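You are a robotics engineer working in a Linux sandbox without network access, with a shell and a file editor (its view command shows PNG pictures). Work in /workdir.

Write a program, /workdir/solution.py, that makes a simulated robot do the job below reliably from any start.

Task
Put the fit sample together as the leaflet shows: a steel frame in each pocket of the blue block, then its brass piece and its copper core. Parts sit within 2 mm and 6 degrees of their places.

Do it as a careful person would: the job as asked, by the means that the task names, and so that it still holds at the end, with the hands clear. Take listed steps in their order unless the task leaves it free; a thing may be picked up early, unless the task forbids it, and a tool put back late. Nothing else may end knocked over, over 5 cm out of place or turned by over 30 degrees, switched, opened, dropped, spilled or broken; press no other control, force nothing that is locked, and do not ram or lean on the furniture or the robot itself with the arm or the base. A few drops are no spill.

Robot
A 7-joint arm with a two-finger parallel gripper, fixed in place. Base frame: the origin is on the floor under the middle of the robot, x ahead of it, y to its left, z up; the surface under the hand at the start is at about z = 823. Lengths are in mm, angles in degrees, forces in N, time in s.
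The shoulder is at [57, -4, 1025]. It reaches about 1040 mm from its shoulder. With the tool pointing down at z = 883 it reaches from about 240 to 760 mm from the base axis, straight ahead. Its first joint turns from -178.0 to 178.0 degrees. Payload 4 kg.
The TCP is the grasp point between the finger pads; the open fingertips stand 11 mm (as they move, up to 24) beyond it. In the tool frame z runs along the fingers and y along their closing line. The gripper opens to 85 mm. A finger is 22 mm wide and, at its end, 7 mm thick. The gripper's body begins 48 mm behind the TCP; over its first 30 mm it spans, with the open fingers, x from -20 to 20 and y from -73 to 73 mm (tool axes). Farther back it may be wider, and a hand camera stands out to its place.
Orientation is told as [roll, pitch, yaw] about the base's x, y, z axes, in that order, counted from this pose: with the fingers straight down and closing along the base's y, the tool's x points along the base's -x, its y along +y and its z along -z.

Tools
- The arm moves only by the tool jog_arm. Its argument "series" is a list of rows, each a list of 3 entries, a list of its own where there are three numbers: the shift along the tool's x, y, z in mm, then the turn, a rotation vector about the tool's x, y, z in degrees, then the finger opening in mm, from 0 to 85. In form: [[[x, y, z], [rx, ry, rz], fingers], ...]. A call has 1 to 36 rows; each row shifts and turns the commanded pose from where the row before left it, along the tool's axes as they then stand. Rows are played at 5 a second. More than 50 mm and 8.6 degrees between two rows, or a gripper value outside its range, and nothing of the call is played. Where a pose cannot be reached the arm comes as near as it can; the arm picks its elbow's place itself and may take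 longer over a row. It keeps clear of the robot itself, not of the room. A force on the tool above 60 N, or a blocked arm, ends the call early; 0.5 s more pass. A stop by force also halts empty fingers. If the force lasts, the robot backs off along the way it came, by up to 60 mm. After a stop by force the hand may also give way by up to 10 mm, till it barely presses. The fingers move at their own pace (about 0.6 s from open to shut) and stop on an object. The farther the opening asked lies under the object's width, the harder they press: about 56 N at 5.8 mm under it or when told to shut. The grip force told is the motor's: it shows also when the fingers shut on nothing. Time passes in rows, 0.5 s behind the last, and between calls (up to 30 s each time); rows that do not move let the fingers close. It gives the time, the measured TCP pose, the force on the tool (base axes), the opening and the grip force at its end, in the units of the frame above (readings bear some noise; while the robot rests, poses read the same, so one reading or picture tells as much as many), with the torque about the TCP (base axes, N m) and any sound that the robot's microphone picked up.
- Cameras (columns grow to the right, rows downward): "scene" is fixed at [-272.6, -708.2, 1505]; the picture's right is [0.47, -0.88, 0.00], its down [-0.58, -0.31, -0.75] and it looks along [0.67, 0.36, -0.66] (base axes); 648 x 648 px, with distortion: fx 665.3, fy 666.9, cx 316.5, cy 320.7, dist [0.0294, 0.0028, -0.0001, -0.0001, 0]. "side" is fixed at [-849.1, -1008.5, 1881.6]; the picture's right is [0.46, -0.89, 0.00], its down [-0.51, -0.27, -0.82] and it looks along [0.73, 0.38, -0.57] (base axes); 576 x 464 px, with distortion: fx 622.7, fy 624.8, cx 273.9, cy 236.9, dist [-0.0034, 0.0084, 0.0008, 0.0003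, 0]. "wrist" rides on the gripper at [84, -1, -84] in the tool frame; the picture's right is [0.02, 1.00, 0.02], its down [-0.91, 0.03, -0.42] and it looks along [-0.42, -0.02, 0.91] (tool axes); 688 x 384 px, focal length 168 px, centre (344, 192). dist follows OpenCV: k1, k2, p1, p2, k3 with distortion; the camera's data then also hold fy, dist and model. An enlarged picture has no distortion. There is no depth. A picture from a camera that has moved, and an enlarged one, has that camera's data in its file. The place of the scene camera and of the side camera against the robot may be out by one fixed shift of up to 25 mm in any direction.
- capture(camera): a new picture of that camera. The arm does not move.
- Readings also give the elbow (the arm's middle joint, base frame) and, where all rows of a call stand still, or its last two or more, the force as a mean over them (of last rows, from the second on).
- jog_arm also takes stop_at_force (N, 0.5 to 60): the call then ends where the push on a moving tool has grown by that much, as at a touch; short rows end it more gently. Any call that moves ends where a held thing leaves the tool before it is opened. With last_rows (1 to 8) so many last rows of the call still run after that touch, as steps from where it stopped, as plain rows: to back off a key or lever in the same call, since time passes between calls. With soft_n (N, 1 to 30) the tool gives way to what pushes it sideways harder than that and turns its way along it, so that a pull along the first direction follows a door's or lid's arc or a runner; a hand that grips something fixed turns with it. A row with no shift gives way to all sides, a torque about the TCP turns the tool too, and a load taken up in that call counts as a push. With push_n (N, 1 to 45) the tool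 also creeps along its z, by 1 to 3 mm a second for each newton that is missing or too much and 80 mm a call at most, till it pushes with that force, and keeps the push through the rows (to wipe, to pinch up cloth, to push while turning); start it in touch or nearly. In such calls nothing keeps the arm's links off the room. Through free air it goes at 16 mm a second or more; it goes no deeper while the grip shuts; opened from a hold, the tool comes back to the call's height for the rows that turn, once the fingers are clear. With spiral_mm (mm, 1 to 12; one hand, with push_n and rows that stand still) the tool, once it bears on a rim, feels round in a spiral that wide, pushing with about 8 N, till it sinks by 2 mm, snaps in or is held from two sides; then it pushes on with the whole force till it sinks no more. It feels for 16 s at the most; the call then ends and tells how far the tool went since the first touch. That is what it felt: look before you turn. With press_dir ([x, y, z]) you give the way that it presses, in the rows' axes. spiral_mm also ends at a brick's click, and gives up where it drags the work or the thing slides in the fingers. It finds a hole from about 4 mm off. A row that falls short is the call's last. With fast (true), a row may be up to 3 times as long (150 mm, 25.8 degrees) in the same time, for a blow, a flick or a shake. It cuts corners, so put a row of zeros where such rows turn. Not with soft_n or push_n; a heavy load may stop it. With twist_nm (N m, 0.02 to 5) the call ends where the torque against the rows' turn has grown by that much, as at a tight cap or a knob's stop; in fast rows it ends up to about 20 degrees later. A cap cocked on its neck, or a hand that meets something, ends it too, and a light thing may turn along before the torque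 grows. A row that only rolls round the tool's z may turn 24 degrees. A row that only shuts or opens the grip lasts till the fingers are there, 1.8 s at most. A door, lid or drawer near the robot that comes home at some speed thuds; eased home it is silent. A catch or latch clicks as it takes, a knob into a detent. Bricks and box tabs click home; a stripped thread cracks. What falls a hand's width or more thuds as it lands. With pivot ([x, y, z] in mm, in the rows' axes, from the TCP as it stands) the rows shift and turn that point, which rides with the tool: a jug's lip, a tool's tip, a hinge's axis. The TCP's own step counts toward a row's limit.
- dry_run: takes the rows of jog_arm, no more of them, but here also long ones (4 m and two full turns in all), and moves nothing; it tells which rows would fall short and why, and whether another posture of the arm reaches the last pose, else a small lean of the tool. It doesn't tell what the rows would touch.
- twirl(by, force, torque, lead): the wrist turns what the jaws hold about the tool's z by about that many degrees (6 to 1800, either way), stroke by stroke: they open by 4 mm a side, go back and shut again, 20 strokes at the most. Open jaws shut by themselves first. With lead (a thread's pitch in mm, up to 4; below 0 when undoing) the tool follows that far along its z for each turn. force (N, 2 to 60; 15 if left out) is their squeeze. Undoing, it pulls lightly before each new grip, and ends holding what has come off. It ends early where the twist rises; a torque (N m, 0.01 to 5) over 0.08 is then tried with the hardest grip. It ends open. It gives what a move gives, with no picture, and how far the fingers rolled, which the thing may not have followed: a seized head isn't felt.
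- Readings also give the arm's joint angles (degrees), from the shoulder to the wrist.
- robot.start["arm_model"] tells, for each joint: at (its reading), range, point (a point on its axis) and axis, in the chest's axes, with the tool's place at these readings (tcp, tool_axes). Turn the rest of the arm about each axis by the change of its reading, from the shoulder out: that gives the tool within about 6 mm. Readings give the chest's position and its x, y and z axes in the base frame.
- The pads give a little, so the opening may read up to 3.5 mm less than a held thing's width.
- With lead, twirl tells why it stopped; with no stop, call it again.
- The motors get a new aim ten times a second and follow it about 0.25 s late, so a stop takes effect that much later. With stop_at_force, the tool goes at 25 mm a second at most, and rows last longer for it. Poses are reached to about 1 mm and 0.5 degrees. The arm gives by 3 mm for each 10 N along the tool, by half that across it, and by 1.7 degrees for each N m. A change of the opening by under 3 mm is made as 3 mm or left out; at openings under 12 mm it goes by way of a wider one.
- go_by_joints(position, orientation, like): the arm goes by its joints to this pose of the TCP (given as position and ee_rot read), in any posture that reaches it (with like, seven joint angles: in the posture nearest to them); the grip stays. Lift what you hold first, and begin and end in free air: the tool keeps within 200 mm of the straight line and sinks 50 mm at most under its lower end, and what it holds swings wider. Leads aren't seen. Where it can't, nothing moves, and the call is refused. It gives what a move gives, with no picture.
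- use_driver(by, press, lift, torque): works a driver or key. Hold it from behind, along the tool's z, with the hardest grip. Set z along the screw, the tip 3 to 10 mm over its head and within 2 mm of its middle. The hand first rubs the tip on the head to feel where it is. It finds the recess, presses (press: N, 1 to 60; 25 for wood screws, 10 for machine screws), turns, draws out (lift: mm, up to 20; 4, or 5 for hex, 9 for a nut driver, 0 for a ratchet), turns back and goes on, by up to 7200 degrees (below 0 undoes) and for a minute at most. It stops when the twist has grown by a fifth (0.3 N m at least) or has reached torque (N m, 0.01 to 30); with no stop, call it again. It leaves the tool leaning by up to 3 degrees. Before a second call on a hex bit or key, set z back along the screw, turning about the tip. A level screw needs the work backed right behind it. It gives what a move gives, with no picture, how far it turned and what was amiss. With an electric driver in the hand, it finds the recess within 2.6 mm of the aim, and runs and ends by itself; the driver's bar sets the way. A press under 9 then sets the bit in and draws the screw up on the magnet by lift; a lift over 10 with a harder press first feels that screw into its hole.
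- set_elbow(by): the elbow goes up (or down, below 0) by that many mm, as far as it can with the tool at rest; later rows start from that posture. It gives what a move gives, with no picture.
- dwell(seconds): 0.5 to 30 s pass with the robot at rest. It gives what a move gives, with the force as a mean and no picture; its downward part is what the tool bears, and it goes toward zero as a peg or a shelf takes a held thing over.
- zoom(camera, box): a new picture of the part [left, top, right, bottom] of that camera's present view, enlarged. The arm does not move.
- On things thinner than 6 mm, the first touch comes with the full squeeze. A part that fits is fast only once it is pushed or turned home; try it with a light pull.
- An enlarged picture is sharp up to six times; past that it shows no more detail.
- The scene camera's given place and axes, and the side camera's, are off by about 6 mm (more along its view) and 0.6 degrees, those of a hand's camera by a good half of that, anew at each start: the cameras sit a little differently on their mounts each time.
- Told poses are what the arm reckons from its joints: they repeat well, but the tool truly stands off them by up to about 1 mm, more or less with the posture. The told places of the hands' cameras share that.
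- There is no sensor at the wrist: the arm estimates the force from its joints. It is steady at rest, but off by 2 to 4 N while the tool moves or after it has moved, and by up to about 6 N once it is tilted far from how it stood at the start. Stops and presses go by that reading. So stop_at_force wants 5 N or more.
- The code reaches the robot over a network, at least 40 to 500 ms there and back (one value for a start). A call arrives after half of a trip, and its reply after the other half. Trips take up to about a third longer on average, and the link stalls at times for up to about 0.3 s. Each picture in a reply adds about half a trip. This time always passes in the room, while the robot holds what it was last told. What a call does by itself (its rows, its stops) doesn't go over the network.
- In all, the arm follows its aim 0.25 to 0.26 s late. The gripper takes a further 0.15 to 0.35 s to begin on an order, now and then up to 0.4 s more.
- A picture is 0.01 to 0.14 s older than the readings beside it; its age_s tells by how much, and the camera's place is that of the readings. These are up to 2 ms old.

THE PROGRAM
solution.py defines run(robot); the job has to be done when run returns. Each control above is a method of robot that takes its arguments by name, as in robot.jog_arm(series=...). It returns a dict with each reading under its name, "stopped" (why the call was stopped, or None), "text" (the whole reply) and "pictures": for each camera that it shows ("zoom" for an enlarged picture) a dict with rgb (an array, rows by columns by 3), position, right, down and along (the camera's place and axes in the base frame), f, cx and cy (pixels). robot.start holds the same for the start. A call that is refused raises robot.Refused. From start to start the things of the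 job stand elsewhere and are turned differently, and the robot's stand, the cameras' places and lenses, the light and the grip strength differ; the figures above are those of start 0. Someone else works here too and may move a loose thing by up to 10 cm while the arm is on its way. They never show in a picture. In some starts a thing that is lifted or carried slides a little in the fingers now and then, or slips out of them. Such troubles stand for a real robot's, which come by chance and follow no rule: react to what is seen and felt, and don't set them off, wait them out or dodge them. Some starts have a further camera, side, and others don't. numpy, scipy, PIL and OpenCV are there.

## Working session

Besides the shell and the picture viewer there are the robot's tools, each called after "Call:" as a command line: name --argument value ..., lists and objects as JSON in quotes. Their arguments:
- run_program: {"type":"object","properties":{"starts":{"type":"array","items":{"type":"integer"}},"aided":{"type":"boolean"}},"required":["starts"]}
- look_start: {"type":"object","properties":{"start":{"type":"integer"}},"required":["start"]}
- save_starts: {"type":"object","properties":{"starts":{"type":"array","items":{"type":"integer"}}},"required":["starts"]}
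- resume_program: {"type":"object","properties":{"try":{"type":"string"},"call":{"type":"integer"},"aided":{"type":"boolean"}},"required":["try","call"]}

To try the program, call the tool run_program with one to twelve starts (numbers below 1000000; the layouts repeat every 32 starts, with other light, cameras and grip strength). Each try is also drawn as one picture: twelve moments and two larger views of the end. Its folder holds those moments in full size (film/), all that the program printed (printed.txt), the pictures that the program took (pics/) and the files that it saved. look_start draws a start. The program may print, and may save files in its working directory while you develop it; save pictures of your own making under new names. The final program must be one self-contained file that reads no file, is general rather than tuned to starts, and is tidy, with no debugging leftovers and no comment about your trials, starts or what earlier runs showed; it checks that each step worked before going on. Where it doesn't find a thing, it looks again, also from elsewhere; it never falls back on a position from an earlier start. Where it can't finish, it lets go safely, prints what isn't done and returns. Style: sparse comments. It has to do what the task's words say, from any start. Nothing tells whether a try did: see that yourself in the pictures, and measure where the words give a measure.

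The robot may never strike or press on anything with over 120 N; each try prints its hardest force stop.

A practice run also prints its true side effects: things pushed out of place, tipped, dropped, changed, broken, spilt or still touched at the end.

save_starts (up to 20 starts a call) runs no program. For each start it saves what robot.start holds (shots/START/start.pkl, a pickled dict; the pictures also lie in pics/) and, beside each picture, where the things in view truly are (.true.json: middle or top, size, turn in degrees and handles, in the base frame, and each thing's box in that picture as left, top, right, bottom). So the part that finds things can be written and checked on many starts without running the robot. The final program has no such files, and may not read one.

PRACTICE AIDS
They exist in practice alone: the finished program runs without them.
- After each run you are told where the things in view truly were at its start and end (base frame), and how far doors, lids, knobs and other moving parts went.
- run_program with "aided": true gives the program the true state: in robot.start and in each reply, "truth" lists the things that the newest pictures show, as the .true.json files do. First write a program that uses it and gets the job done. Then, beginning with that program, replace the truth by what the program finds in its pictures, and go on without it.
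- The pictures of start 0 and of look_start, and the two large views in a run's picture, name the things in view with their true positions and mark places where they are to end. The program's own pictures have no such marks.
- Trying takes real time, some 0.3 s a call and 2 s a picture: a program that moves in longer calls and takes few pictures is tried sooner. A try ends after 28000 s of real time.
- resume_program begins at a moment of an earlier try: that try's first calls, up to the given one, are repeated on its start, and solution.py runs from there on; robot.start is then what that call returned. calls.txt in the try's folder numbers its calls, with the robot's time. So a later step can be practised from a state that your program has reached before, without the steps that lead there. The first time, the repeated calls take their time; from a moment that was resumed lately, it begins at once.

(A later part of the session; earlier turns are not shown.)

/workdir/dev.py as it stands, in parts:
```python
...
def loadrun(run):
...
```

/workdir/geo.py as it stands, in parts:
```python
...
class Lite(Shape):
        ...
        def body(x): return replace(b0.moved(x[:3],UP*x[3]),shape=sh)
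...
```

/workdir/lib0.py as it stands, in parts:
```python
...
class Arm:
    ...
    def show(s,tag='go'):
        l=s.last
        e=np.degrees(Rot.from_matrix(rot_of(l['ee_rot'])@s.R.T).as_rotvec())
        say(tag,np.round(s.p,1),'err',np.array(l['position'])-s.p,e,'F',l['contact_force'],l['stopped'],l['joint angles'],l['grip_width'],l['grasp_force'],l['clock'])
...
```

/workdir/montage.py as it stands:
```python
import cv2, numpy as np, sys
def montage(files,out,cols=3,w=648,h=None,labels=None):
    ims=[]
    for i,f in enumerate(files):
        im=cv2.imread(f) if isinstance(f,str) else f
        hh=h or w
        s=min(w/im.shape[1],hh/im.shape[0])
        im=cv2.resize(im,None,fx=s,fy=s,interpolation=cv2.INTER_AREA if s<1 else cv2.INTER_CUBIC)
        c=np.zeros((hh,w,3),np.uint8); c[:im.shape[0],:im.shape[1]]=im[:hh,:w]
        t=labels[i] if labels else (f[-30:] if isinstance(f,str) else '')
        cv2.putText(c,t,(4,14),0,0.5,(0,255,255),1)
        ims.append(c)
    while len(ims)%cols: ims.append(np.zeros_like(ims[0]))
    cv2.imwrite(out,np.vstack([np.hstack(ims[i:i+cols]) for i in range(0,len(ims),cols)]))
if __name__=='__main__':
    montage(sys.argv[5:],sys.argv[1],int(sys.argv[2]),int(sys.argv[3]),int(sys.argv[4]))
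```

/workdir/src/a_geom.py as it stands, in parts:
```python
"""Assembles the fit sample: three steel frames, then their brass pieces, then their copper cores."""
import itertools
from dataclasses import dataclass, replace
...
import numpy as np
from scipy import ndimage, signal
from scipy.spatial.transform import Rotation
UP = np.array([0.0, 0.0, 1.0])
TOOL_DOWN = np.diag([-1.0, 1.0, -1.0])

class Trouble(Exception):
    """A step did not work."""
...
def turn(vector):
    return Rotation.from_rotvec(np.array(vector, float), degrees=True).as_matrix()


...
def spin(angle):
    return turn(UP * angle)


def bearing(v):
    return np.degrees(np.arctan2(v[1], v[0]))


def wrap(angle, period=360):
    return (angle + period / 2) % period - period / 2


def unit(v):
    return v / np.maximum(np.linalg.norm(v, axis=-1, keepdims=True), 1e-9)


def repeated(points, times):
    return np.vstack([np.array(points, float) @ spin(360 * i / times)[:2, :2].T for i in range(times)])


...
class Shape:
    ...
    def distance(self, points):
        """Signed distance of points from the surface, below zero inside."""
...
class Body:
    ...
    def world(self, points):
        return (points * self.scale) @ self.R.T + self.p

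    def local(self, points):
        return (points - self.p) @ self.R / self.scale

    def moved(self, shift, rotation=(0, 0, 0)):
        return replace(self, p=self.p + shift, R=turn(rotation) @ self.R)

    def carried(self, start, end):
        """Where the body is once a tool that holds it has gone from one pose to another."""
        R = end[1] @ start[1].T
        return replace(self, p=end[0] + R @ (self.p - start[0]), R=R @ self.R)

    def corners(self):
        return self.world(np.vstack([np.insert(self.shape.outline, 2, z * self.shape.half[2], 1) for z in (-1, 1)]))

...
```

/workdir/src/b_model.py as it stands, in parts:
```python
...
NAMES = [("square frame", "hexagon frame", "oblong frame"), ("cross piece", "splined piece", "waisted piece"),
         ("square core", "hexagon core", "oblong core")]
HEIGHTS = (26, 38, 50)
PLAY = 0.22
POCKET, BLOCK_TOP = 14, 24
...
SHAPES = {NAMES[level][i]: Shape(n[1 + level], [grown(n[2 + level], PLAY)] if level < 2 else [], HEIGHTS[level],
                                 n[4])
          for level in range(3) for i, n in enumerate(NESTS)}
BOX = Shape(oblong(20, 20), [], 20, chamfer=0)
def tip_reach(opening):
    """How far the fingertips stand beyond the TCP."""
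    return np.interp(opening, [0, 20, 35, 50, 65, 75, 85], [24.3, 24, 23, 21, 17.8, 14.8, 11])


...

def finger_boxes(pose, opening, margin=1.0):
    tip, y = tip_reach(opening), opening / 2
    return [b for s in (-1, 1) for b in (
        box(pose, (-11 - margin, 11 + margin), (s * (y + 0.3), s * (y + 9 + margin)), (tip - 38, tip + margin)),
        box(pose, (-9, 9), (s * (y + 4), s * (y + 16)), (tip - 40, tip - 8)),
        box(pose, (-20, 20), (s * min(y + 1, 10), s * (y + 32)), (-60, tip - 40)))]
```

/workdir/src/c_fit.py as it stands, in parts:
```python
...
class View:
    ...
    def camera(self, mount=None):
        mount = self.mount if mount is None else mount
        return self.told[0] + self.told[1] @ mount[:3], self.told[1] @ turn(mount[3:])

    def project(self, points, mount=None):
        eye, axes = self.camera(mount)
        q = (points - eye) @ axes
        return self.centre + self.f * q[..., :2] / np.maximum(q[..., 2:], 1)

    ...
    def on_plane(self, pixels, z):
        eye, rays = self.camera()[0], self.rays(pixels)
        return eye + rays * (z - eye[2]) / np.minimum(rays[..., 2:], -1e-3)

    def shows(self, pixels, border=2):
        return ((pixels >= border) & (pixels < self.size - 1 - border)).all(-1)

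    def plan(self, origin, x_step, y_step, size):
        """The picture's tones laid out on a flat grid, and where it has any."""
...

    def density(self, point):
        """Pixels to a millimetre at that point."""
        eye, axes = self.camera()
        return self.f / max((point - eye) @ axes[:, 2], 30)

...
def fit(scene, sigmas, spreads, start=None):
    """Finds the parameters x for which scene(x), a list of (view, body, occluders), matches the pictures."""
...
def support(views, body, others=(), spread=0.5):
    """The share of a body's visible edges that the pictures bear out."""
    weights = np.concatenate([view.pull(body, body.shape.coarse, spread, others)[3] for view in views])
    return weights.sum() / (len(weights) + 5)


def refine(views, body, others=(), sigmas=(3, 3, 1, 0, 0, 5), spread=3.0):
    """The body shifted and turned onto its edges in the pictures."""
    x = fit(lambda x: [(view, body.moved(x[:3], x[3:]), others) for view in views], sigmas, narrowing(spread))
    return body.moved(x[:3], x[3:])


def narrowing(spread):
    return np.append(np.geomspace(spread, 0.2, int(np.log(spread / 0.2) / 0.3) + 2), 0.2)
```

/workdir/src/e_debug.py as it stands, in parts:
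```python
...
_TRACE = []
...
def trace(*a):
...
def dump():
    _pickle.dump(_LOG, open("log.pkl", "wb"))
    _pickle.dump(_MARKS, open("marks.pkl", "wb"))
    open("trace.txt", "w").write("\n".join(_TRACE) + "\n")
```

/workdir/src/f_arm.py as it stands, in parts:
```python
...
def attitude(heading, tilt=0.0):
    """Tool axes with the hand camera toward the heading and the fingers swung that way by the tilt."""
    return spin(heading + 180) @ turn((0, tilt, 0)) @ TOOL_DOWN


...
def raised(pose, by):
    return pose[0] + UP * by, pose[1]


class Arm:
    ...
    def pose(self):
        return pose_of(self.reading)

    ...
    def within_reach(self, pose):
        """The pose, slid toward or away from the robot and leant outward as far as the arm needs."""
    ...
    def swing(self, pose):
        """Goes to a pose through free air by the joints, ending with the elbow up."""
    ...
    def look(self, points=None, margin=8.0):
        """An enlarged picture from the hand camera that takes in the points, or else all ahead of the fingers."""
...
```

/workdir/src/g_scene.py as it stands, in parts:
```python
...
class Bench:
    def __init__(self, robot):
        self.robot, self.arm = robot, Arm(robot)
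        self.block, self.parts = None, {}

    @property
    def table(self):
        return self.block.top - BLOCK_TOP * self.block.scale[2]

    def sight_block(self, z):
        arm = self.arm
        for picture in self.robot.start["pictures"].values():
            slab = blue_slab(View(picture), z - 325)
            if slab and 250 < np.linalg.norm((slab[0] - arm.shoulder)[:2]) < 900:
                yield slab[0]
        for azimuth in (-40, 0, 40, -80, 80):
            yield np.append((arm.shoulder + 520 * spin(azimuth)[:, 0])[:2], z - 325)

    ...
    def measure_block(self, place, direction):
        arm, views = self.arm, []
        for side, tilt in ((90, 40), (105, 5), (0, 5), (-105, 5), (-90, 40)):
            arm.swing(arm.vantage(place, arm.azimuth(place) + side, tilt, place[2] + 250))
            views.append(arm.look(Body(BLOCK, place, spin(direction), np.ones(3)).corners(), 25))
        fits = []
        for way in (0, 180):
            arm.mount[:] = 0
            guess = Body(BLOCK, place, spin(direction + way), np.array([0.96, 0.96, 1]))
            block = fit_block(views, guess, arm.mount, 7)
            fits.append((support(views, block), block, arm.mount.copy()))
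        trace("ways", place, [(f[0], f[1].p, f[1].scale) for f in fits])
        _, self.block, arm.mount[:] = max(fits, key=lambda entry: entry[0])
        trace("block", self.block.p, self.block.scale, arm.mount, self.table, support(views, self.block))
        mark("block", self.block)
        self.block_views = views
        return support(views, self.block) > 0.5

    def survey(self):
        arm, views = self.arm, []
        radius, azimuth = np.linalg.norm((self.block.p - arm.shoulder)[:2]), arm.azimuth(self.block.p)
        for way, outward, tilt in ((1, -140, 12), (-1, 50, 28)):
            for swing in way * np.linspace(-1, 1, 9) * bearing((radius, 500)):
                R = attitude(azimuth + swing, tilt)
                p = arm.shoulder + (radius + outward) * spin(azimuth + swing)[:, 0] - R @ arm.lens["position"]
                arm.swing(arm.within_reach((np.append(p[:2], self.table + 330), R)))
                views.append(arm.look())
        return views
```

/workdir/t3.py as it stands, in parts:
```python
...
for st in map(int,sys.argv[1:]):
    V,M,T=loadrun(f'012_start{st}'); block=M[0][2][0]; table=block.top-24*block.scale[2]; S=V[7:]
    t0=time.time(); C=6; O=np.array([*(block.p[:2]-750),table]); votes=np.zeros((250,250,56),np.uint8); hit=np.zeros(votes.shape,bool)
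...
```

View /workdir/my/rel.png

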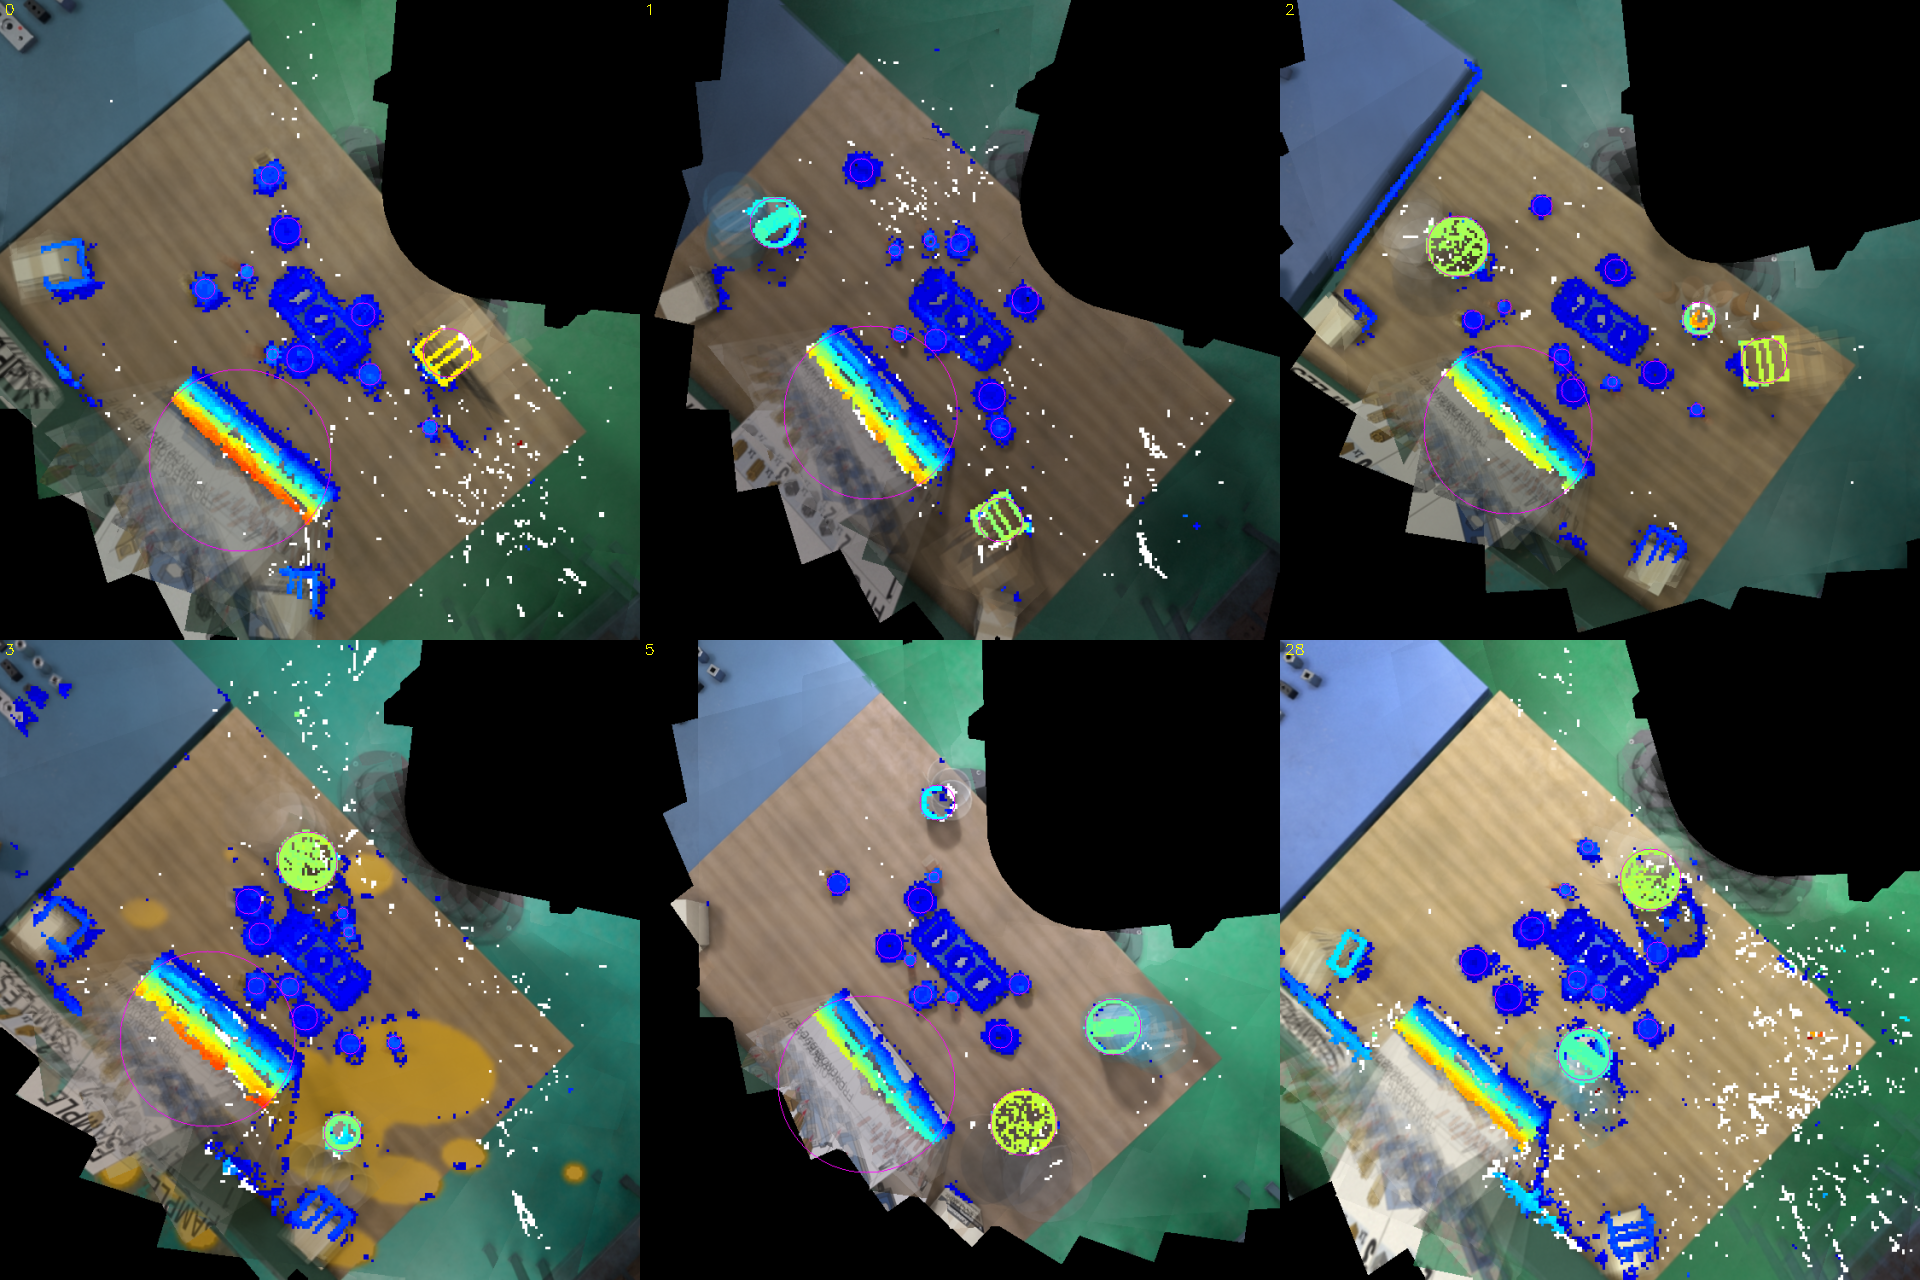

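```bash
cd /workdir && cat > t4.py <<'E'
from dev import *
from scipy import fft
def edge_plan(views,origin,axes,cell,size):
    total,count=np.zeros(size[::-1],np.complex64),np.zeros(size[::-1],np.float32)
    for view in views:
        tone,clear=view.plan(origin,axes[:,0]*cell,axes[:,1]*cell,size)
        gx,gy=cv2.Scharr(tone,-1,1,0,scale=1/32),cv2.Scharr(tone,-1,0,1,scale=1/32)
        xx,yy,xy=[cv2.transform(p,np.ones((1,3))) for p in (gx*gx,gy*gy,gx*gy)]
        eye=(view.camera()[0]-origin)@axes/cell
        slant=((np.arange(size[0],dtype='f4')-float(eye[0]))**2+(np.arange(size[1],dtype='f4')[:,None]-float(eye[1]))**2)/float(eye[2])**2
        w=clear/(1+slant)**2
        e=xx+yy
        total+=(xx-yy+2j*xy)*(w/(e+NB*cv2.GaussianBlur(e,(0,0),2)+0.03**2)); count+=w
    return total/(count+0.3)
def matches(field,shape,scale,cell,n=4):
    pts,dirs=shape.coarse; top=(pts[:,2]>0)&(abs(dirs[:,2])<.5); pts,dirs=pts[top]*scale/cell,dirs[top]
    best=np.zeros(field.shape,'f4'); yaws=best.copy(); r=int(shape.radius*scale[0]/cell)+3
    re,im=np.ascontiguousarray(field.real),np.ascontiguousarray(field.imag)
    g=np.arange(-r,r+1)
    for yaw in np.linspace(0,360/shape.symmetry,int(shape.radius*4/shape.symmetry)+1,endpoint=False):
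        p,d=pts@spin(yaw).T,dirs@spin(yaw).T
        k=np.einsum('n,ni,nj->ij',-(d[:,0]+1j*d[:,1])**2/len(p),*[np.maximum(1-abs(g-p[:,i,None]),0) for i in (1,0)])
        s=cv2.filter2D(re,-1,k.real)+cv2.filter2D(im,-1,k.imag)
        yaws[s>best]=yaw; best=np.maximum(best,s)
    out=[]
    for _ in range(n):
        _,v,_,(c,r)=cv2.minMaxLoc(best); out.append((v,c,r,yaws[r,c])); cv2.circle(best,(c,r),int(20/cell),0,-1)
    return out
NB=float(os.environ.get('NB',0.5))
for st in map(int,sys.argv[1:]):
    V,M,T=loadrun(f'012_start{st}'); block=M[0][2][0]; S=block.scale; table=block.top-24*S[2]; W=V[7:]
    t0=time.time(); cell=1.25; size=(880,600); line=''
    for lv in range(3):
        O=block.p-block.R@[size[0],size[1],0]*cell/2; O[2]=table+HEIGHTS[lv]*S[2]-.4
        F=edge_plan(W,O,block.R,cell,size)
        cv2.imwrite(f'my/F{lv}.png',np.abs(F)*400)
        for n in NAMES[lv]:
            m=matches(F,SHAPES[n],S,cell); P=[O+block.R@[c,r,0]*cell for v,c,r,y in m]
            who=[next((k for k,t in T.items() if np.linalg.norm(p[:2]-t['centre'][:2])<(5 if k==n else 30)),'-') for p in P]
            good=[v[0] for v,w in zip(m,who) if w==n]; bad=[(v[0],w) for v,w in zip(m,who) if w!=n][0]
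            line+=' %.2f/%.2f%-2s'%(good[0] if good else 0,bad[0],''.join(w[0] for w in bad[1].split()))
    print('%2d'%st,line,'%.1f'%(time.time()-t0))
E
python t4.py 0 1 2 3 5 7 9 18 22 23 28
```

```text
 0  0.65/0.34-  0.64/0.34-  0.67/0.38-  0.48/0.19wp 0.47/0.19cp 0.65/0.26of 0.44/0.32oc 0.47/0.30sc 0.52/0.41wp 9.5
 1  0.49/0.28-  0.35/0.25-  0.54/0.32-  0.27/0.17sf 0.24/0.15cp 0.45/0.26of 0.35/0.29-  0.34/0.33-  0.45/0.30-  9.3
 2  0.50/0.28-  0.44/0.28-  0.57/0.33-  0.41/0.16sp 0.41/0.18cp 0.52/0.24of 0.46/0.29oc 0.37/0.34sc 0.46/0.31sc 9.5
 3  0.54/0.40-  0.45/0.37-  0.57/0.42-  0.39/0.15sp 0.31/0.18cp 0.49/0.27of 0.47/0.35oc 0.54/0.33sc 0.59/0.30wp 9.0
 5  0.61/0.32-  0.52/0.28-  0.60/0.35-  0.49/0.15sp 0.46/0.17cp 0.53/0.23of 0.49/0.35oc 0.49/0.34sc 0.58/0.34-  9.3
 7  0.46/0.25-  0.44/0.24-  0.49/0.28-  0.31/0.14sp 0.30/0.16cp 0.45/0.24-  0.39/0.29hc 0.48/0.29sc 0.42/0.32-  9.0
 9  0.49/0.26-  0.35/0.25-  0.55/0.30-  0.30/0.14sp 0.33/0.14cp 0.45/0.19of 0.33/0.25oc 0.40/0.26sc 0.43/0.28wp 8.8
18  0.42/0.29-  0.46/0.27-  0.60/0.32-  0.36/0.15wp 0.33/0.16cp 0.54/0.25of 0.42/0.29oc 0.43/0.31sc 0.51/0.33-  8.6
22  0.51/0.31-  0.44/0.30-  0.56/0.34-  0.44/0.17sp 0.46/0.17cp 0.50/0.22of 0.46/0.31oc 0.46/0.33sc 0.51/0.30sc 9.5
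23  0.47/0.30-  0.46/0.28-  0.50/0.32-  0.35/0.16sp 0.31/0.16cp 0.46/0.21of 0.46/0.27hc 0.41/0.34sc 0.46/0.30sc 9.1
28  0.56/0.35-  0.50/0.33-  0.64/0.38-  0.43/0.16sp 0.43/0.19cp 0.54/0.26of 0.46/0.33oc 0.47/0.34sc 0.54/0.30hc 9.8[ WARN:0@1.048] global loadsave.cpp:1063 imwrite_ Unsupported depth image for selected encoder is fallbacked to CV_8U.
```

```bash
cd /workdir && cat > t5.py <<'E'
from dev import *
def tint(views,body):
    pts=body.world(np.random.default_rng(0).uniform(-1,1,(400,3))*body.shape.half); pts=pts[body.shape.distance(body.local(pts))<-1]
    out=[]
    for v in views:
        px=v.project(pts); px=px[v.shows(px)].astype(int)
        out.append(v.rgb[px[:,1],px[:,0]].astype(float))
    c=np.log(np.vstack(out)+8); return np.median(np.c_[c[:,0]-c[:,1],c[:,1]-c[:,2]],0)
for st in map(int,sys.argv[1:]):
    V,M,T=loadrun(f'012_start{st}'); block=M[0][2][0]; S=block.scale; W=V[7:]; line=''
    for lv in range(3):
        for n in NAMES[lv]:
            b=Body(SHAPES[n],np.array(T[n]['centre']),spin(T[n]['yaw']),S)
            line+=' %.2f,%.2f'%tuple(tint(W,b))
        line+=' |'
    line+=' %.2f,%.2f'%tuple(tint(W,block))
    line+=' %.2f,%.2f'%tuple(tint(W,replace(block,scale=np.array([4,4,.1]))))
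    print('%2d'%st,line)
E
python t5.py 0 1 2 3 5 7 9 18 22 23 28
sed -i 's/return total\/(count+0.3)/F=total\/(count+0.3); return F\/(np.abs(F)+0.25)/; /imwrite/d' t4.py; python t4.py 1 2 3 9
```

```text
 0  -0.01,0.00 -0.03,-0.03 -0.02,-0.01 | 0.27,0.91 0.23,0.80 0.20,0.80 | 0.54,0.46 0.55,0.49 0.56,0.52 | -0.43,-0.48 0.13,0.24
 1  0.01,-0.04 0.01,-0.06 0.02,-0.03 | 0.21,0.71 0.21,0.69 0.21,0.68 | 0.54,0.41 0.53,0.37 0.51,0.36 | -0.36,-0.50 0.15,0.19
 2  -0.01,0.01 -0.03,-0.01 -0.02,-0.01 | 0.25,1.00 0.17,0.83 0.20,0.92 | 0.56,0.64 0.54,0.57 0.53,0.54 | -0.44,-0.50 0.13,0.28
 3  0.05,0.01 0.06,0.03 0.06,0.03 | 0.30,1.02 0.28,1.12 0.31,1.08 | 0.57,0.69 0.59,0.61 0.59,0.60 | -0.37,-0.51 0.18,0.30
 5  -0.01,-0.07 -0.01,-0.07 -0.01,-0.07 | 0.24,0.57 0.24,0.58 0.24,0.58 | 0.54,0.22 0.54,0.22 0.51,0.21 | -0.43,-0.45 0.14,0.13
 7  0.10,-0.02 0.11,0.00 0.08,-0.03 | 0.28,0.82 0.29,0.84 0.27,0.79 | 0.66,0.65 0.60,0.50 0.61,0.52 | -0.29,-0.53 0.22,0.24
 9  -0.01,0.07 -0.01,0.08 -0.01,0.07 | 0.19,0.80 0.17,0.78 0.17,0.77 | 0.51,0.52 0.49,0.48 0.50,0.51 | -0.39,-0.34 0.12,0.32
18  0.02,0.10 0.01,0.09 0.03,0.11 | 0.24,0.99 0.23,0.94 0.24,0.93 | 0.63,0.65 0.58,0.57 0.59,0.56 | -0.42,-0.35 0.17,0.37
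22  0.02,0.04 0.02,0.04 0.03,0.05 | 0.30,0.82 0.27,0.77 0.28,0.80 | 0.63,0.39 0.66,0.41 0.63,0.37 | -0.46,-0.36 0.19,0.28
23  0.00,-0.00 -0.00,-0.00 0.00,0.01 | 0.27,0.82 0.22,0.77 0.24,0.79 | 0.58,0.39 0.60,0.42 0.57,0.36 | -0.49,-0.46 0.14,0.22
28  0.01,0.02 0.01,0.02 0.01,0.01 | 0.20,0.99 0.18,0.93 0.18,0.94 | 0.50,0.52 0.56,0.71 0.51,0.62 | -0.40,-0.52 0.13,0.31
 1  0.60/0.41-  0.49/0.39-  0.65/0.48-  0.42/0.25sf 0.39/0.25cp 0.60/0.42of 0.50/0.43-  0.51/0.49-  0.61/0.46wp 9.7
 2  0.60/0.41-  0.56/0.40-  0.66/0.49-  0.53/0.22sp 0.51/0.24cp 0.64/0.37of 0.57/0.35sp 0.53/0.46sp 0.61/0.47-  9.6
 3  0.62/0.47-  0.56/0.44-  0.66/0.52-  0.51/0.23sf 0.45/0.25cp 0.62/0.42of 0.60/0.40hc 0.62/0.45sp 0.67/0.49wp 9.3
 9  0.61/0.41-  0.51/0.39-  0.66/0.47-  0.46/0.23sf 0.47/0.22cp 0.60/0.37of 0.47/0.36hc 0.56/0.38sc 0.59/0.48wp 9.6
```

```bash
cd /workdir && python - <<'E'
s=open('src/c_fit.py').read()
a=s.index('def refine'); b=s.index('def narrowing')
s=s[:a]+'''def refine(views, body, others=(), sigmas=(3, 3, 1, 0, 0, 5), spread=3.0, axes=np.eye(3)):
    """The body shifted along and turned about the axes till it lies on its edges in the pictures."""
    def placed(x):
        return body.moved(axes @ x[:3], axes @ x[3:])

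    return placed(fit(lambda x: [(view, placed(x), others) for view in views], sigmas, narrowing(spread)))


'''+s[b:]
s=s.replace('''    def density(self''','''    def tints(self, points):
        """Red against green and green against blue where the points show."""
        pixels = self.project(points)
        columns, rows = pixels[self.shows(pixels)].astype(int).T
        return -np.diff(np.log(np.exp(self.tone[rows, columns]) - 17))

    def density(self''')
open('src/c_fit.py','w').write(s)

s=open('src/b_model.py').read()
s=s.replace('''HEIGHTS = (26, 38, 50)
''','''PLACES = {name: (level, nest) for level, names in enumerate(NAMES) for nest, name in enumerate(names)}
HEIGHTS = (26, 38, 50)
GRIP_DEPTHS = (15, 20, 22)
GRIP_FACES = [[(0,), (0,), (0, 90)], [(0,), (0,), (0, 90)], [(45,), (30,), (0, 90)]]
TINTS = np.array([(-0.13, -0.24), (0.08, 0.58), (0.41, 0.25)])  # of each metal, against the wooden table
TINT_SPREADS = np.array([(0.08, 0.11), (0.1, 0.26), (0.14, 0.25)])
''')
s=s.replace('''def finger_boxes(pose, opening, margin=1.0):''','''def finger_boxes(pose, opening, margin=1.0):''')
s+='''@functools.cache
def hand_points(opening):
    """Points on the fingers, the gripper's body, the wrist and the camera, in the tool's frame."""
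    def shell(step, *bounds):
        grid = np.stack(np.meshgrid(*[np.linspace(a, b, int(abs(b - a) / step) + 2) for a, b in bounds]), -1)
        outer = np.ones(grid.shape[:3], bool)
        outer[1:-1, 1:-1, 1:-1] = False
        return grid[outer]

    tip, y = tip_reach(opening), opening / 2
    finger = np.vstack([shell(5, (-11, 11), (y, y + 7.5), (tip - 38, tip)),
                        shell(8, (-9, 9), (y + 7, y + 15), (tip - 40, tip - 16)),
                        shell(10, (-18, 18), (y + 3, min(y + 32, 73)), (-48, tip - 42))])
    wrist = [np.insert(repeated([(46, 0)], 20), 2, z, 1) for z in range(-85, -330, -25)]
    return np.vstack([finger, finger * (1, -1, 1), shell(12, (-20, 20), (-73, 73), (-95, -50)), *wrist,
                      shell(12, (45, 115), (-48, 48), (-115, -60))])


def hand_at(pose, opening):
    return hand_points(round(opening)) @ pose[1].T + pose[0]


'''
open('src/b_model.py','w').write(s)
s=open('src/a_geom.py').read()
s=s.replace("import itertools","import functools\nimport itertools").replace("from scipy import ndimage, signal","from scipy import ndimage")
open('src/a_geom.py','w').write(s)
E
cat >> src/d_find.py <<'E'
def stereo_points(first, second, table):
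    """Points on the edges of things that stand above the table."""
    cell, size, span = 1.5, (720, 560), 176
    eye, base = first.camera()[0], second.camera()[0] - first.camera()[0]
    x = unit(base) * cell
    y = np.cross(UP, x)
    middle = sum(view.on_plane(view.size / 2, table) for view in (first, second)) / 2
    origin = middle - (x * size[0] + y * size[1]) / 2
    tones, clear = zip(*[view.plan(origin, x, y, size) for view in (first, second)])
    matcher = cv2.StereoSGBM_create(-8, span, 5, 150, 900, 1, 31, 15, 30, 2, cv2.STEREO_SGBM_MODE_SGBM_3WAY)
    padded = [np.pad(np.uint8((tone - 3.2) * 100), ((0, 0), (span, 16), (0, 0)), "edge") for tone in tones]
    shifts = matcher.compute(*padded)[:, span:-16] / 16
    slopes = [cv2.Sobel(tone, -1, 1, 0) / 8 for tone in tones]
    steepness = np.linalg.norm(slopes[0], axis=2)
    here = np.nonzero((shifts > 1) & clear[0] & (steepness > 0.03))
    there = here[0], np.round(here[1] - shifts[here]).astype(int)
    alike = np.linalg.norm(slopes[0][here] - slopes[1][there], axis=1) < 0.7 * steepness[here]
    rays = origin + np.outer(here[1], x) + np.outer(here[0], y) - eye
    points = eye + rays / (1 + shifts[here][:, None] * cell / np.linalg.norm(base))
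    return points[alike & (there[1] >= 0) & clear[1][there]]


def solid_points(pairs, middle, cell=6):
    """The stereo points, around a spot on the table, on which two pairs of views agree."""
    origin = middle - (125 * cell, 125 * cell, 0)
    seen, votes = np.zeros((2, 250, 250, 56), np.uint8)
    for first, second in pairs:
        cells = ((stereo_points(first, second, middle[2]) - origin) // cell).astype(int)
        hits = np.zeros_like(seen)
        hits[tuple(cells[((cells >= 0) & (cells < seen.shape)).all(1)].T)] = 1
        seen |= hits
        votes += ndimage.maximum_filter(hits, 3)
    seen &= votes >= 2
    crowded = ndimage.uniform_filter(np.float32(seen), 5) > 5.5 / 125
    return origin + (np.argwhere(seen & crowded) + 0.5) * cell


def edge_plan(views, origin, steps, size):
    """The edges that the views agree on in a level plane, as complex numbers with twice their normals' angle."""
    total, count = np.zeros(size[::-1], np.complex64), np.zeros(size[::-1], np.float32)
    rows, columns = np.indices(size[::-1], np.float32, sparse=True)
    for view in views:
        tone, clear = view.plan(origin, steps[:, 0], steps[:, 1], size)
        dx, dy = [cv2.Scharr(tone, -1, *order, scale=1 / 32) for order in ((1, 0), (0, 1))]
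        xx, yy, xy = [cv2.transform(product, np.ones((1, 3))) for product in (dx * dx, dy * dy, dx * dy)]
        x, y, z = np.linalg.solve(steps, view.camera()[0] - origin).tolist()
        weight = clear / (1 + ((columns - x) ** 2 + (rows - y) ** 2) / z ** 2) ** 2
        energy = xx + yy
        total += (xx - yy + 2j * xy) * (weight / (energy + cv2.GaussianBlur(energy, (0, 0), 2) / 2 + 0.03 ** 2))
        count += weight
    return total / (np.abs(total) + 0.25 * (count + 0.3))


def top_faces(edges, shape, scale, count=4):
    """The best places of a shape's top face in an edge plan: score, column, row and turn."""
    points, directions = shape.coarse
    top = (points[:, 2] > 0) & (np.abs(directions[:, 2]) < 0.5)
    reach = int(shape.radius * scale) + 3
    offsets, planes = np.arange(-reach, reach + 1), (edges.real.copy(), edges.imag.copy())
    best, turns = np.zeros((2, *edges.shape), np.float32)
    for angle in np.linspace(0, 360 / shape.symmetry, int(shape.radius * 4 / shape.symmetry) + 1, endpoint=False):
        p, d = scale * points[top] @ spin(angle).T, directions[top] @ spin(angle).T
        kernel = np.einsum("n,ni,nj->ij", -(d[:, 0] + 1j * d[:, 1]) ** 2 / len(p),
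                           *[np.maximum(1 - np.abs(offsets - p[:, [i]]), 0) for i in (1, 0)])
        score = cv2.filter2D(planes[0], -1, kernel.real) + cv2.filter2D(planes[1], -1, kernel.imag)
        turns[score > best] = angle
        best = np.maximum(best, score)
    for _ in range(count):
        _, score, _, (column, row) = cv2.minMaxLoc(best)
        yield score, column, row, float(turns[row, column])
        cv2.circle(best, (column, row), int(20 * scale), 0, -1)


def tint_of(views, body):
    points = np.random.default_rng(0).uniform(-1, 1, (400, 3)) * body.shape.half
    points = body.world(points[body.shape.distance(points) < -1])
    return np.median(np.vstack([np.zeros((1, 2))] + [view.tints(points) for view in views]), axis=0)


def likeness(tint, level):
    return np.exp(-0.5 * (((tint - TINTS[level]) / TINT_SPREADS[level]) ** 2).sum(-1))


def nearest_views(views, point, count=5):
    seeing = [view for view in views if view.shows(view.project(point), 20)] or views
    return sorted(seeing, key=lambda view: np.linalg.norm(view.camera()[0] - point))[:count]


class Relief:
    """A height map of the table with all that stands on it, widened by a margin."""
    CELL, SIZE = 1.5, 1100

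    def __init__(self, middle, bodies, clutter, margin):
        self.origin = middle[:2] - self.CELL * self.SIZE / 2
        coarse = np.full((self.SIZE // 4,) * 2, middle[2], np.float32)
        np.maximum.at(coarse, tuple(self.cells(clutter).T[::-1] // 4), clutter[:, 2] + 2 * margin)
        disc = cv2.getStructuringElement(cv2.MORPH_ELLIPSE, (3 + 2 * int(margin / 2),) * 2)
        coarse = cv2.morphologyEx(cv2.dilate(coarse, disc), cv2.MORPH_CLOSE, np.ones((5, 5)))
        self.heights = cv2.resize(coarse, None, fx=4, fy=4, interpolation=cv2.INTER_NEAREST)
        rim = repeated([(margin, 0)], 8)
        for body in bodies:
            outline = cv2.convexHull(self.cells((body.corners()[:, None, :2] + rim).reshape(-1, 2)))
            under = cv2.fillConvexPoly(np.zeros(self.heights.shape, np.uint8), outline, 1) > 0
            self.heights[under] = np.maximum(self.heights[under], body.top)

    def cells(self, points):
        return np.clip(np.round((points[:, :2] - self.origin) / self.CELL), 0, self.SIZE - 1).astype(np.int32)

    def headroom(self, points):
        """How far the points can sink before one of them touches."""
        columns, rows = self.cells(points).T
        return float((points[:, 2] - self.heights[rows, columns]).min())


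E
python - <<'E'
s=open('/workdir/src/g_scene.py').read()
a=s.index('    def survey')
s=s[:a]+'''    def survey(self):
        """Pictures the whole workplace, and finds the loose parts and all else that stands there."""
        arm, rows = self.arm, []
        radius, azimuth = np.linalg.norm((self.block.p - arm.shoulder)[:2]), arm.azimuth(self.block.p)
        for way, outward, tilt, count in ((1, -200, 0, 8), (-1, -90, 14, 8), (1, 50, 28, 9)):
            rows.append([])
            for heading in azimuth + way * np.linspace(-1, 1, count) * bearing((radius, 500)):
                R = attitude(heading, tilt)
                p = arm.shoulder + (radius + outward) * spin(heading)[:, 0] - R @ arm.lens["position"]
                self.travel(arm.within_reach((np.append(p[:2], self.table + 330), R)))
                rows[-1].append(arm.look())
        self.read_survey(rows)

    def read_survey(self, rows):
        views = sum(rows, [])
        self.wood = tint_of(views, replace(self.block, scale=np.array([3, 4, 0.1])))
        loose = [name for name in PLACES if name not in self.seated]
        self.parts = {name: self.parts[name] for name in self.seated}
        self.spot_standing(views, loose, self.block.p, (1150, 760))
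        if not self.seated and self.parts:
            self.measure_heights(views)
        points = solid_points([pair for row in rows for pair in zip(row, row[1:])], self.middle)
        self.clutter = self.unexplained(points[points[:, 2] > self.table + 22], 20)

    def unexplained(self, points, margin):
        for body in self.bodies():
            points = points[body.shape.distance(body.local(points)) > margin]
        return points

    def spot_standing(self, views, names, middle, extent, cell=1.25):
        """Notes where those of the named parts are that stand upright on the table."""
        size, steps, scale = tuple(int(e / cell) for e in extent), self.block.R * cell, self.block.scale
        origin, matches = middle - steps[:, :2] @ size / 2, []
        for level in {PLACES[name][0] for name in names}:
            height = HEIGHTS[level] * scale[2]
            origin[2] = self.table + height - 0.4
            edges = edge_plan(views, origin, steps, size)
            for name in set(names) & set(NAMES[level]):
                for score, column, row, angle in top_faces(edges, SHAPES[name], scale[0] / cell):
                    p = origin + steps @ (column, row, 0) - UP * (height / 2 - 0.4)
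                    body = Body(SHAPES[name], p, self.block.R @ spin(angle), scale)
                    colour = likeness(tint_of(nearest_views(views, p), body) - self.wood, level)
                    matches.append((score * min(1, 0.5 + colour), name, body))
        for score, name, body in sorted(matches, key=lambda match: -match[0]):
            free = all(other.shape.distance(other.local(body.world(body.shape.coarse[0]))).min() > -2.5
                       and np.linalg.norm((other.p - body.p)[:2]) > 12 for other in self.bodies())
            if score > 0.3 and name not in self.parts and free:
                near = nearest_views(views, body.p)
                body = refine(near, body, self.bodies(), spread=1.5)
                trace("spot", name, score, support(near, body, self.bodies()), body.p)
                if support(near, body, self.bodies()) > 0.3:
                    self.parts[name] = body

    def measure_heights(self, views):
        """Fits the height of the table and of the things on it to all of them at once."""
        def stretched(body, x):
            ratio = 1 + x[1]
            z = self.table + x[0] + (body.p[2] - self.table) * ratio
            return replace(body, p=np.append(body.p[:2], z), scale=body.scale * (1, 1, ratio))

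        bodies = [self.block, *self.parts.values()]
        sights = [(view, body) for body in bodies for view in nearest_views(views, body.p, 8)]
        x = fit(lambda x: [(view, stretched(body, x), ()) for view, body in sights], (2, 0.04), [1] * 4)
        trace("heights", x)
        self.block, self.parts = stretched(self.block, x), {n: stretched(b, x) for n, b in self.parts.items()}

    def bodies(self, without=None):
        tabs = Body(BOX, self.middle + 5 * UP, self.block.R, np.array([13.8, 1.2, 0.6]) * self.block.scale)
        return [self.block, tabs] + [body for name, body in self.parts.items() if name != without]

    def relief(self, margin, without=None):
        clutter = self.clutter[self.clutter[:, 2] > self.table + (45 if margin < 5 else 0)]
        return Relief(self.middle, self.bodies(without), clutter, margin)

    def outline_at(self, pose):
        """Points on the hand and on what it holds."""
        points = hand_at(pose, self.arm.width)
        if self.held:
            load = self.in_hand.carried(ORIGIN, pose)
            points = np.vstack([points, load.world(load.shape.coarse[0])])
        return points

    def travel(self, goal):
        """Goes to a pose in free air, over whatever stands between."""
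        arm = self.arm
        stops = [goal] if self.clutter is None else self.way_to(goal)
        for stop in stops:
            if not arm.swing(stop):
                raise Trouble("the arm was stopped on its way")

    def way_to(self, goal):
        arm, relief = self.arm, self.relief(4)
        ends = arm.pose, goal
        wanted = min(15, *[relief.headroom(self.outline_at(pose)) - 3 for pose in ends])
        for z in min(pose[0][2] for pose in ends) + np.arange(0, 380, 25):
            stops = [arm.within_reach(raised(pose, z - pose[0][2])) for pose in ends if z > pose[0][2]] + [goal]
            if all(relief.headroom(self.outline_at(pose)) >= wanted for pose in arm.sweep(stops)):
                return stops
        raise Trouble("there is no free way for the hand")


'''
s=s.replace('''        self.block, self.parts = None, {}
''','''        self.block = self.clutter = self.wood = self.held = self.in_hand = None
        self.parts, self.seated = {}, set()
''')
s=s.replace('''    def sight_block''','''    @property
    def middle(self):
        return np.append(self.block.p[:2], self.table)

    def sight_block''')
s=s.replace("        self.block_views = views\n","")
open('/workdir/src/g_scene.py','w').write(s)
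s=open('/workdir/src/a_geom.py').read()
s=s.replace("TOOL_DOWN = ","ORIGIN = np.zeros(3), np.eye(3)\nTOOL_DOWN = ")
open('/workdir/src/a_geom.py','w').write(s)
E
cat > t6.py <<'E'
from dev import *
import dev
for st in map(int,sys.argv[1:]):
    V,M,T=loadrun(f'012_start{st}')
    class Rb: start=pickle.load(open(f'shots/{st}/start.pkl','rb'))
    b=Bench(Rb); b.block=M[0][2][0]; t0=time.time(); dev._TRACE.clear()
    k=np.mean([T[n]['size'][2]/SHAPES[n].height for n in SHAPES]); z=np.mean([T[n]['centre'][2]-SHAPES[n].height*k/2 for n in SHAPES])
    pre=(b.table-z,b.block.scale[2]-k)
    b.read_survey([V[7:16],V[16:]])
    print(st,'%.1fs'%(time.time()-t0),np.array(pre),np.array([b.table-z,b.block.scale[2]-k]),' '.join('%.1f/%.0f'%(np.linalg.norm(q.p[:2]-T[n]['centre'][:2]),wrap(bearing(q.R[:,0])-T[n]['yaw'],360/q.shape.symmetry)) for n,q in b.parts.items()),[l.split()[4] for l in dev._TRACE if l.startswith('spot')])
    pickle.dump((b.block.p,b.block.R,b.block.scale,b.clutter,{n:(q.p,q.R) for n,q in b.parts.items()}),open(f'my/bench{st}.pkl','wb'))
E
python t6.py 0 1 2 3 5 7 & python t6.py 9 18 22 23 28; wait
```

```text
9 16.2s [-1.24  0.03] [-2.78  0.  ] 0.2/0 0.2/-0 0.5/0 0.6/1 0.9/2 1.0/-0 0.6/-2 0.8/1 0.6/1 ['0.71', '0.55', '0.53', '0.62', '0.57', '0.54', '0.56', '0.48', '0.47']
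18 16.4s [ 0.25 -0.02] [-0.8  -0.03] 0.5/-0 0.4/0 1.6/-1 2.2/-0 0.7/-5 2.4/0 1.9/-0 1.9/-0 0.7/-1 ['0.70', '0.60', '0.63', '0.55', '0.60', '0.54', '0.68', '0.53', '0.44']
22 15.3s [-0.49  0.01] [-1.72  0.01] 0.9/0 0.8/-2 0.8/-0 1.0/-0 1.0/-1 1.0/1 0.7/0 0.6/-0 1.0/0 ['0.68', '0.64', '0.55', '0.63', '0.63', '0.73', '0.62', '0.64', '0.53']
23 16.2s [ 0.88 -0.04] [-0.21 -0.04] 1.9/-0 2.0/-1 1.9/1 2.2/-1 1.9/1 1.6/-1 2.5/-1 2.4/-0 1.8/-1 ['0.51', '0.49', '0.57', '0.48', '0.65', '0.56', '0.57', '0.45', '0.35']
28 17.1s [-0.52  0.04] [ 0.28 -0.  ] 0.5/1 0.4/-1 0.8/1 0.8/-1 0.7/-1 0.8/1 0.8/1 0.9/1 1.2/0 ['0.68', '0.66', '0.59', '0.57', '0.52', '0.62', '0.64', '0.40', '0.55']
0 17.0s [ 0.73 -0.03] [-0.08  0.01] 1.5/0 2.3/-0 2.3/-0 1.9/1 2.4/-1 2.9/0 2.0/-0 3.0/-0 1.8/-0 ['0.77', '0.74', '0.69', '0.71', '0.64', '0.60', '0.68', '0.62', '0.53']
1 16.5s [0.19 0.01] [-1.3 -0. ] 1.0/-0 0.6/-1 0.2/0 1.0/-1 1.8/2 1.6/-0 2.0/-1 2.0/2 ['0.50', '0.37', '0.43', '0.36', '0.41', '0.56', '0.42', '0.35', '0.27']
2 15.9s [-1.88  0.02] [-3.46  0.02] 2.1/1 2.3/-1 2.5/1 2.9/1 2.9/1 2.2/0 3.1/3 3.8/-0 2.3/-0 ['0.74', '0.56', '0.64', '0.60', '0.70', '0.67', '0.60', '0.61', '0.47']
3 16.5s [-0.9   0.03] [0.9  0.02] 0.6/1 0.6/-0 0.9/0 1.0/7 0.3/-0 1.3/1 0.4/-0 0.5/1 0.8/0 ['0.61', '0.64', '0.64', '0.59', '0.55', '0.75', '0.52', '0.51', '0.42']
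5 16.5s [ 0.44 -0.02] [-0.97 -0.01] 0.9/-0 1.8/-2 1.1/-0 1.1/0 1.5/0 1.2/-0 1.6/1 1.4/0 2.0/-1 ['0.74', '0.64', '0.70', '0.58', '0.64', '0.67', '0.68', '0.68', '0.60']
7 16.0s [-1.22 -0.02] [-2.11 -0.05] 2.0/0 2.3/-3 2.7/-0 2.5/1 3.3/-0 3.6/-1 3.6/-0 2.7/0 2.3/1 ['0.71', '0.57', '0.62', '0.62', '0.59', '0.54', '0.63', '0.52', '0.43']
```

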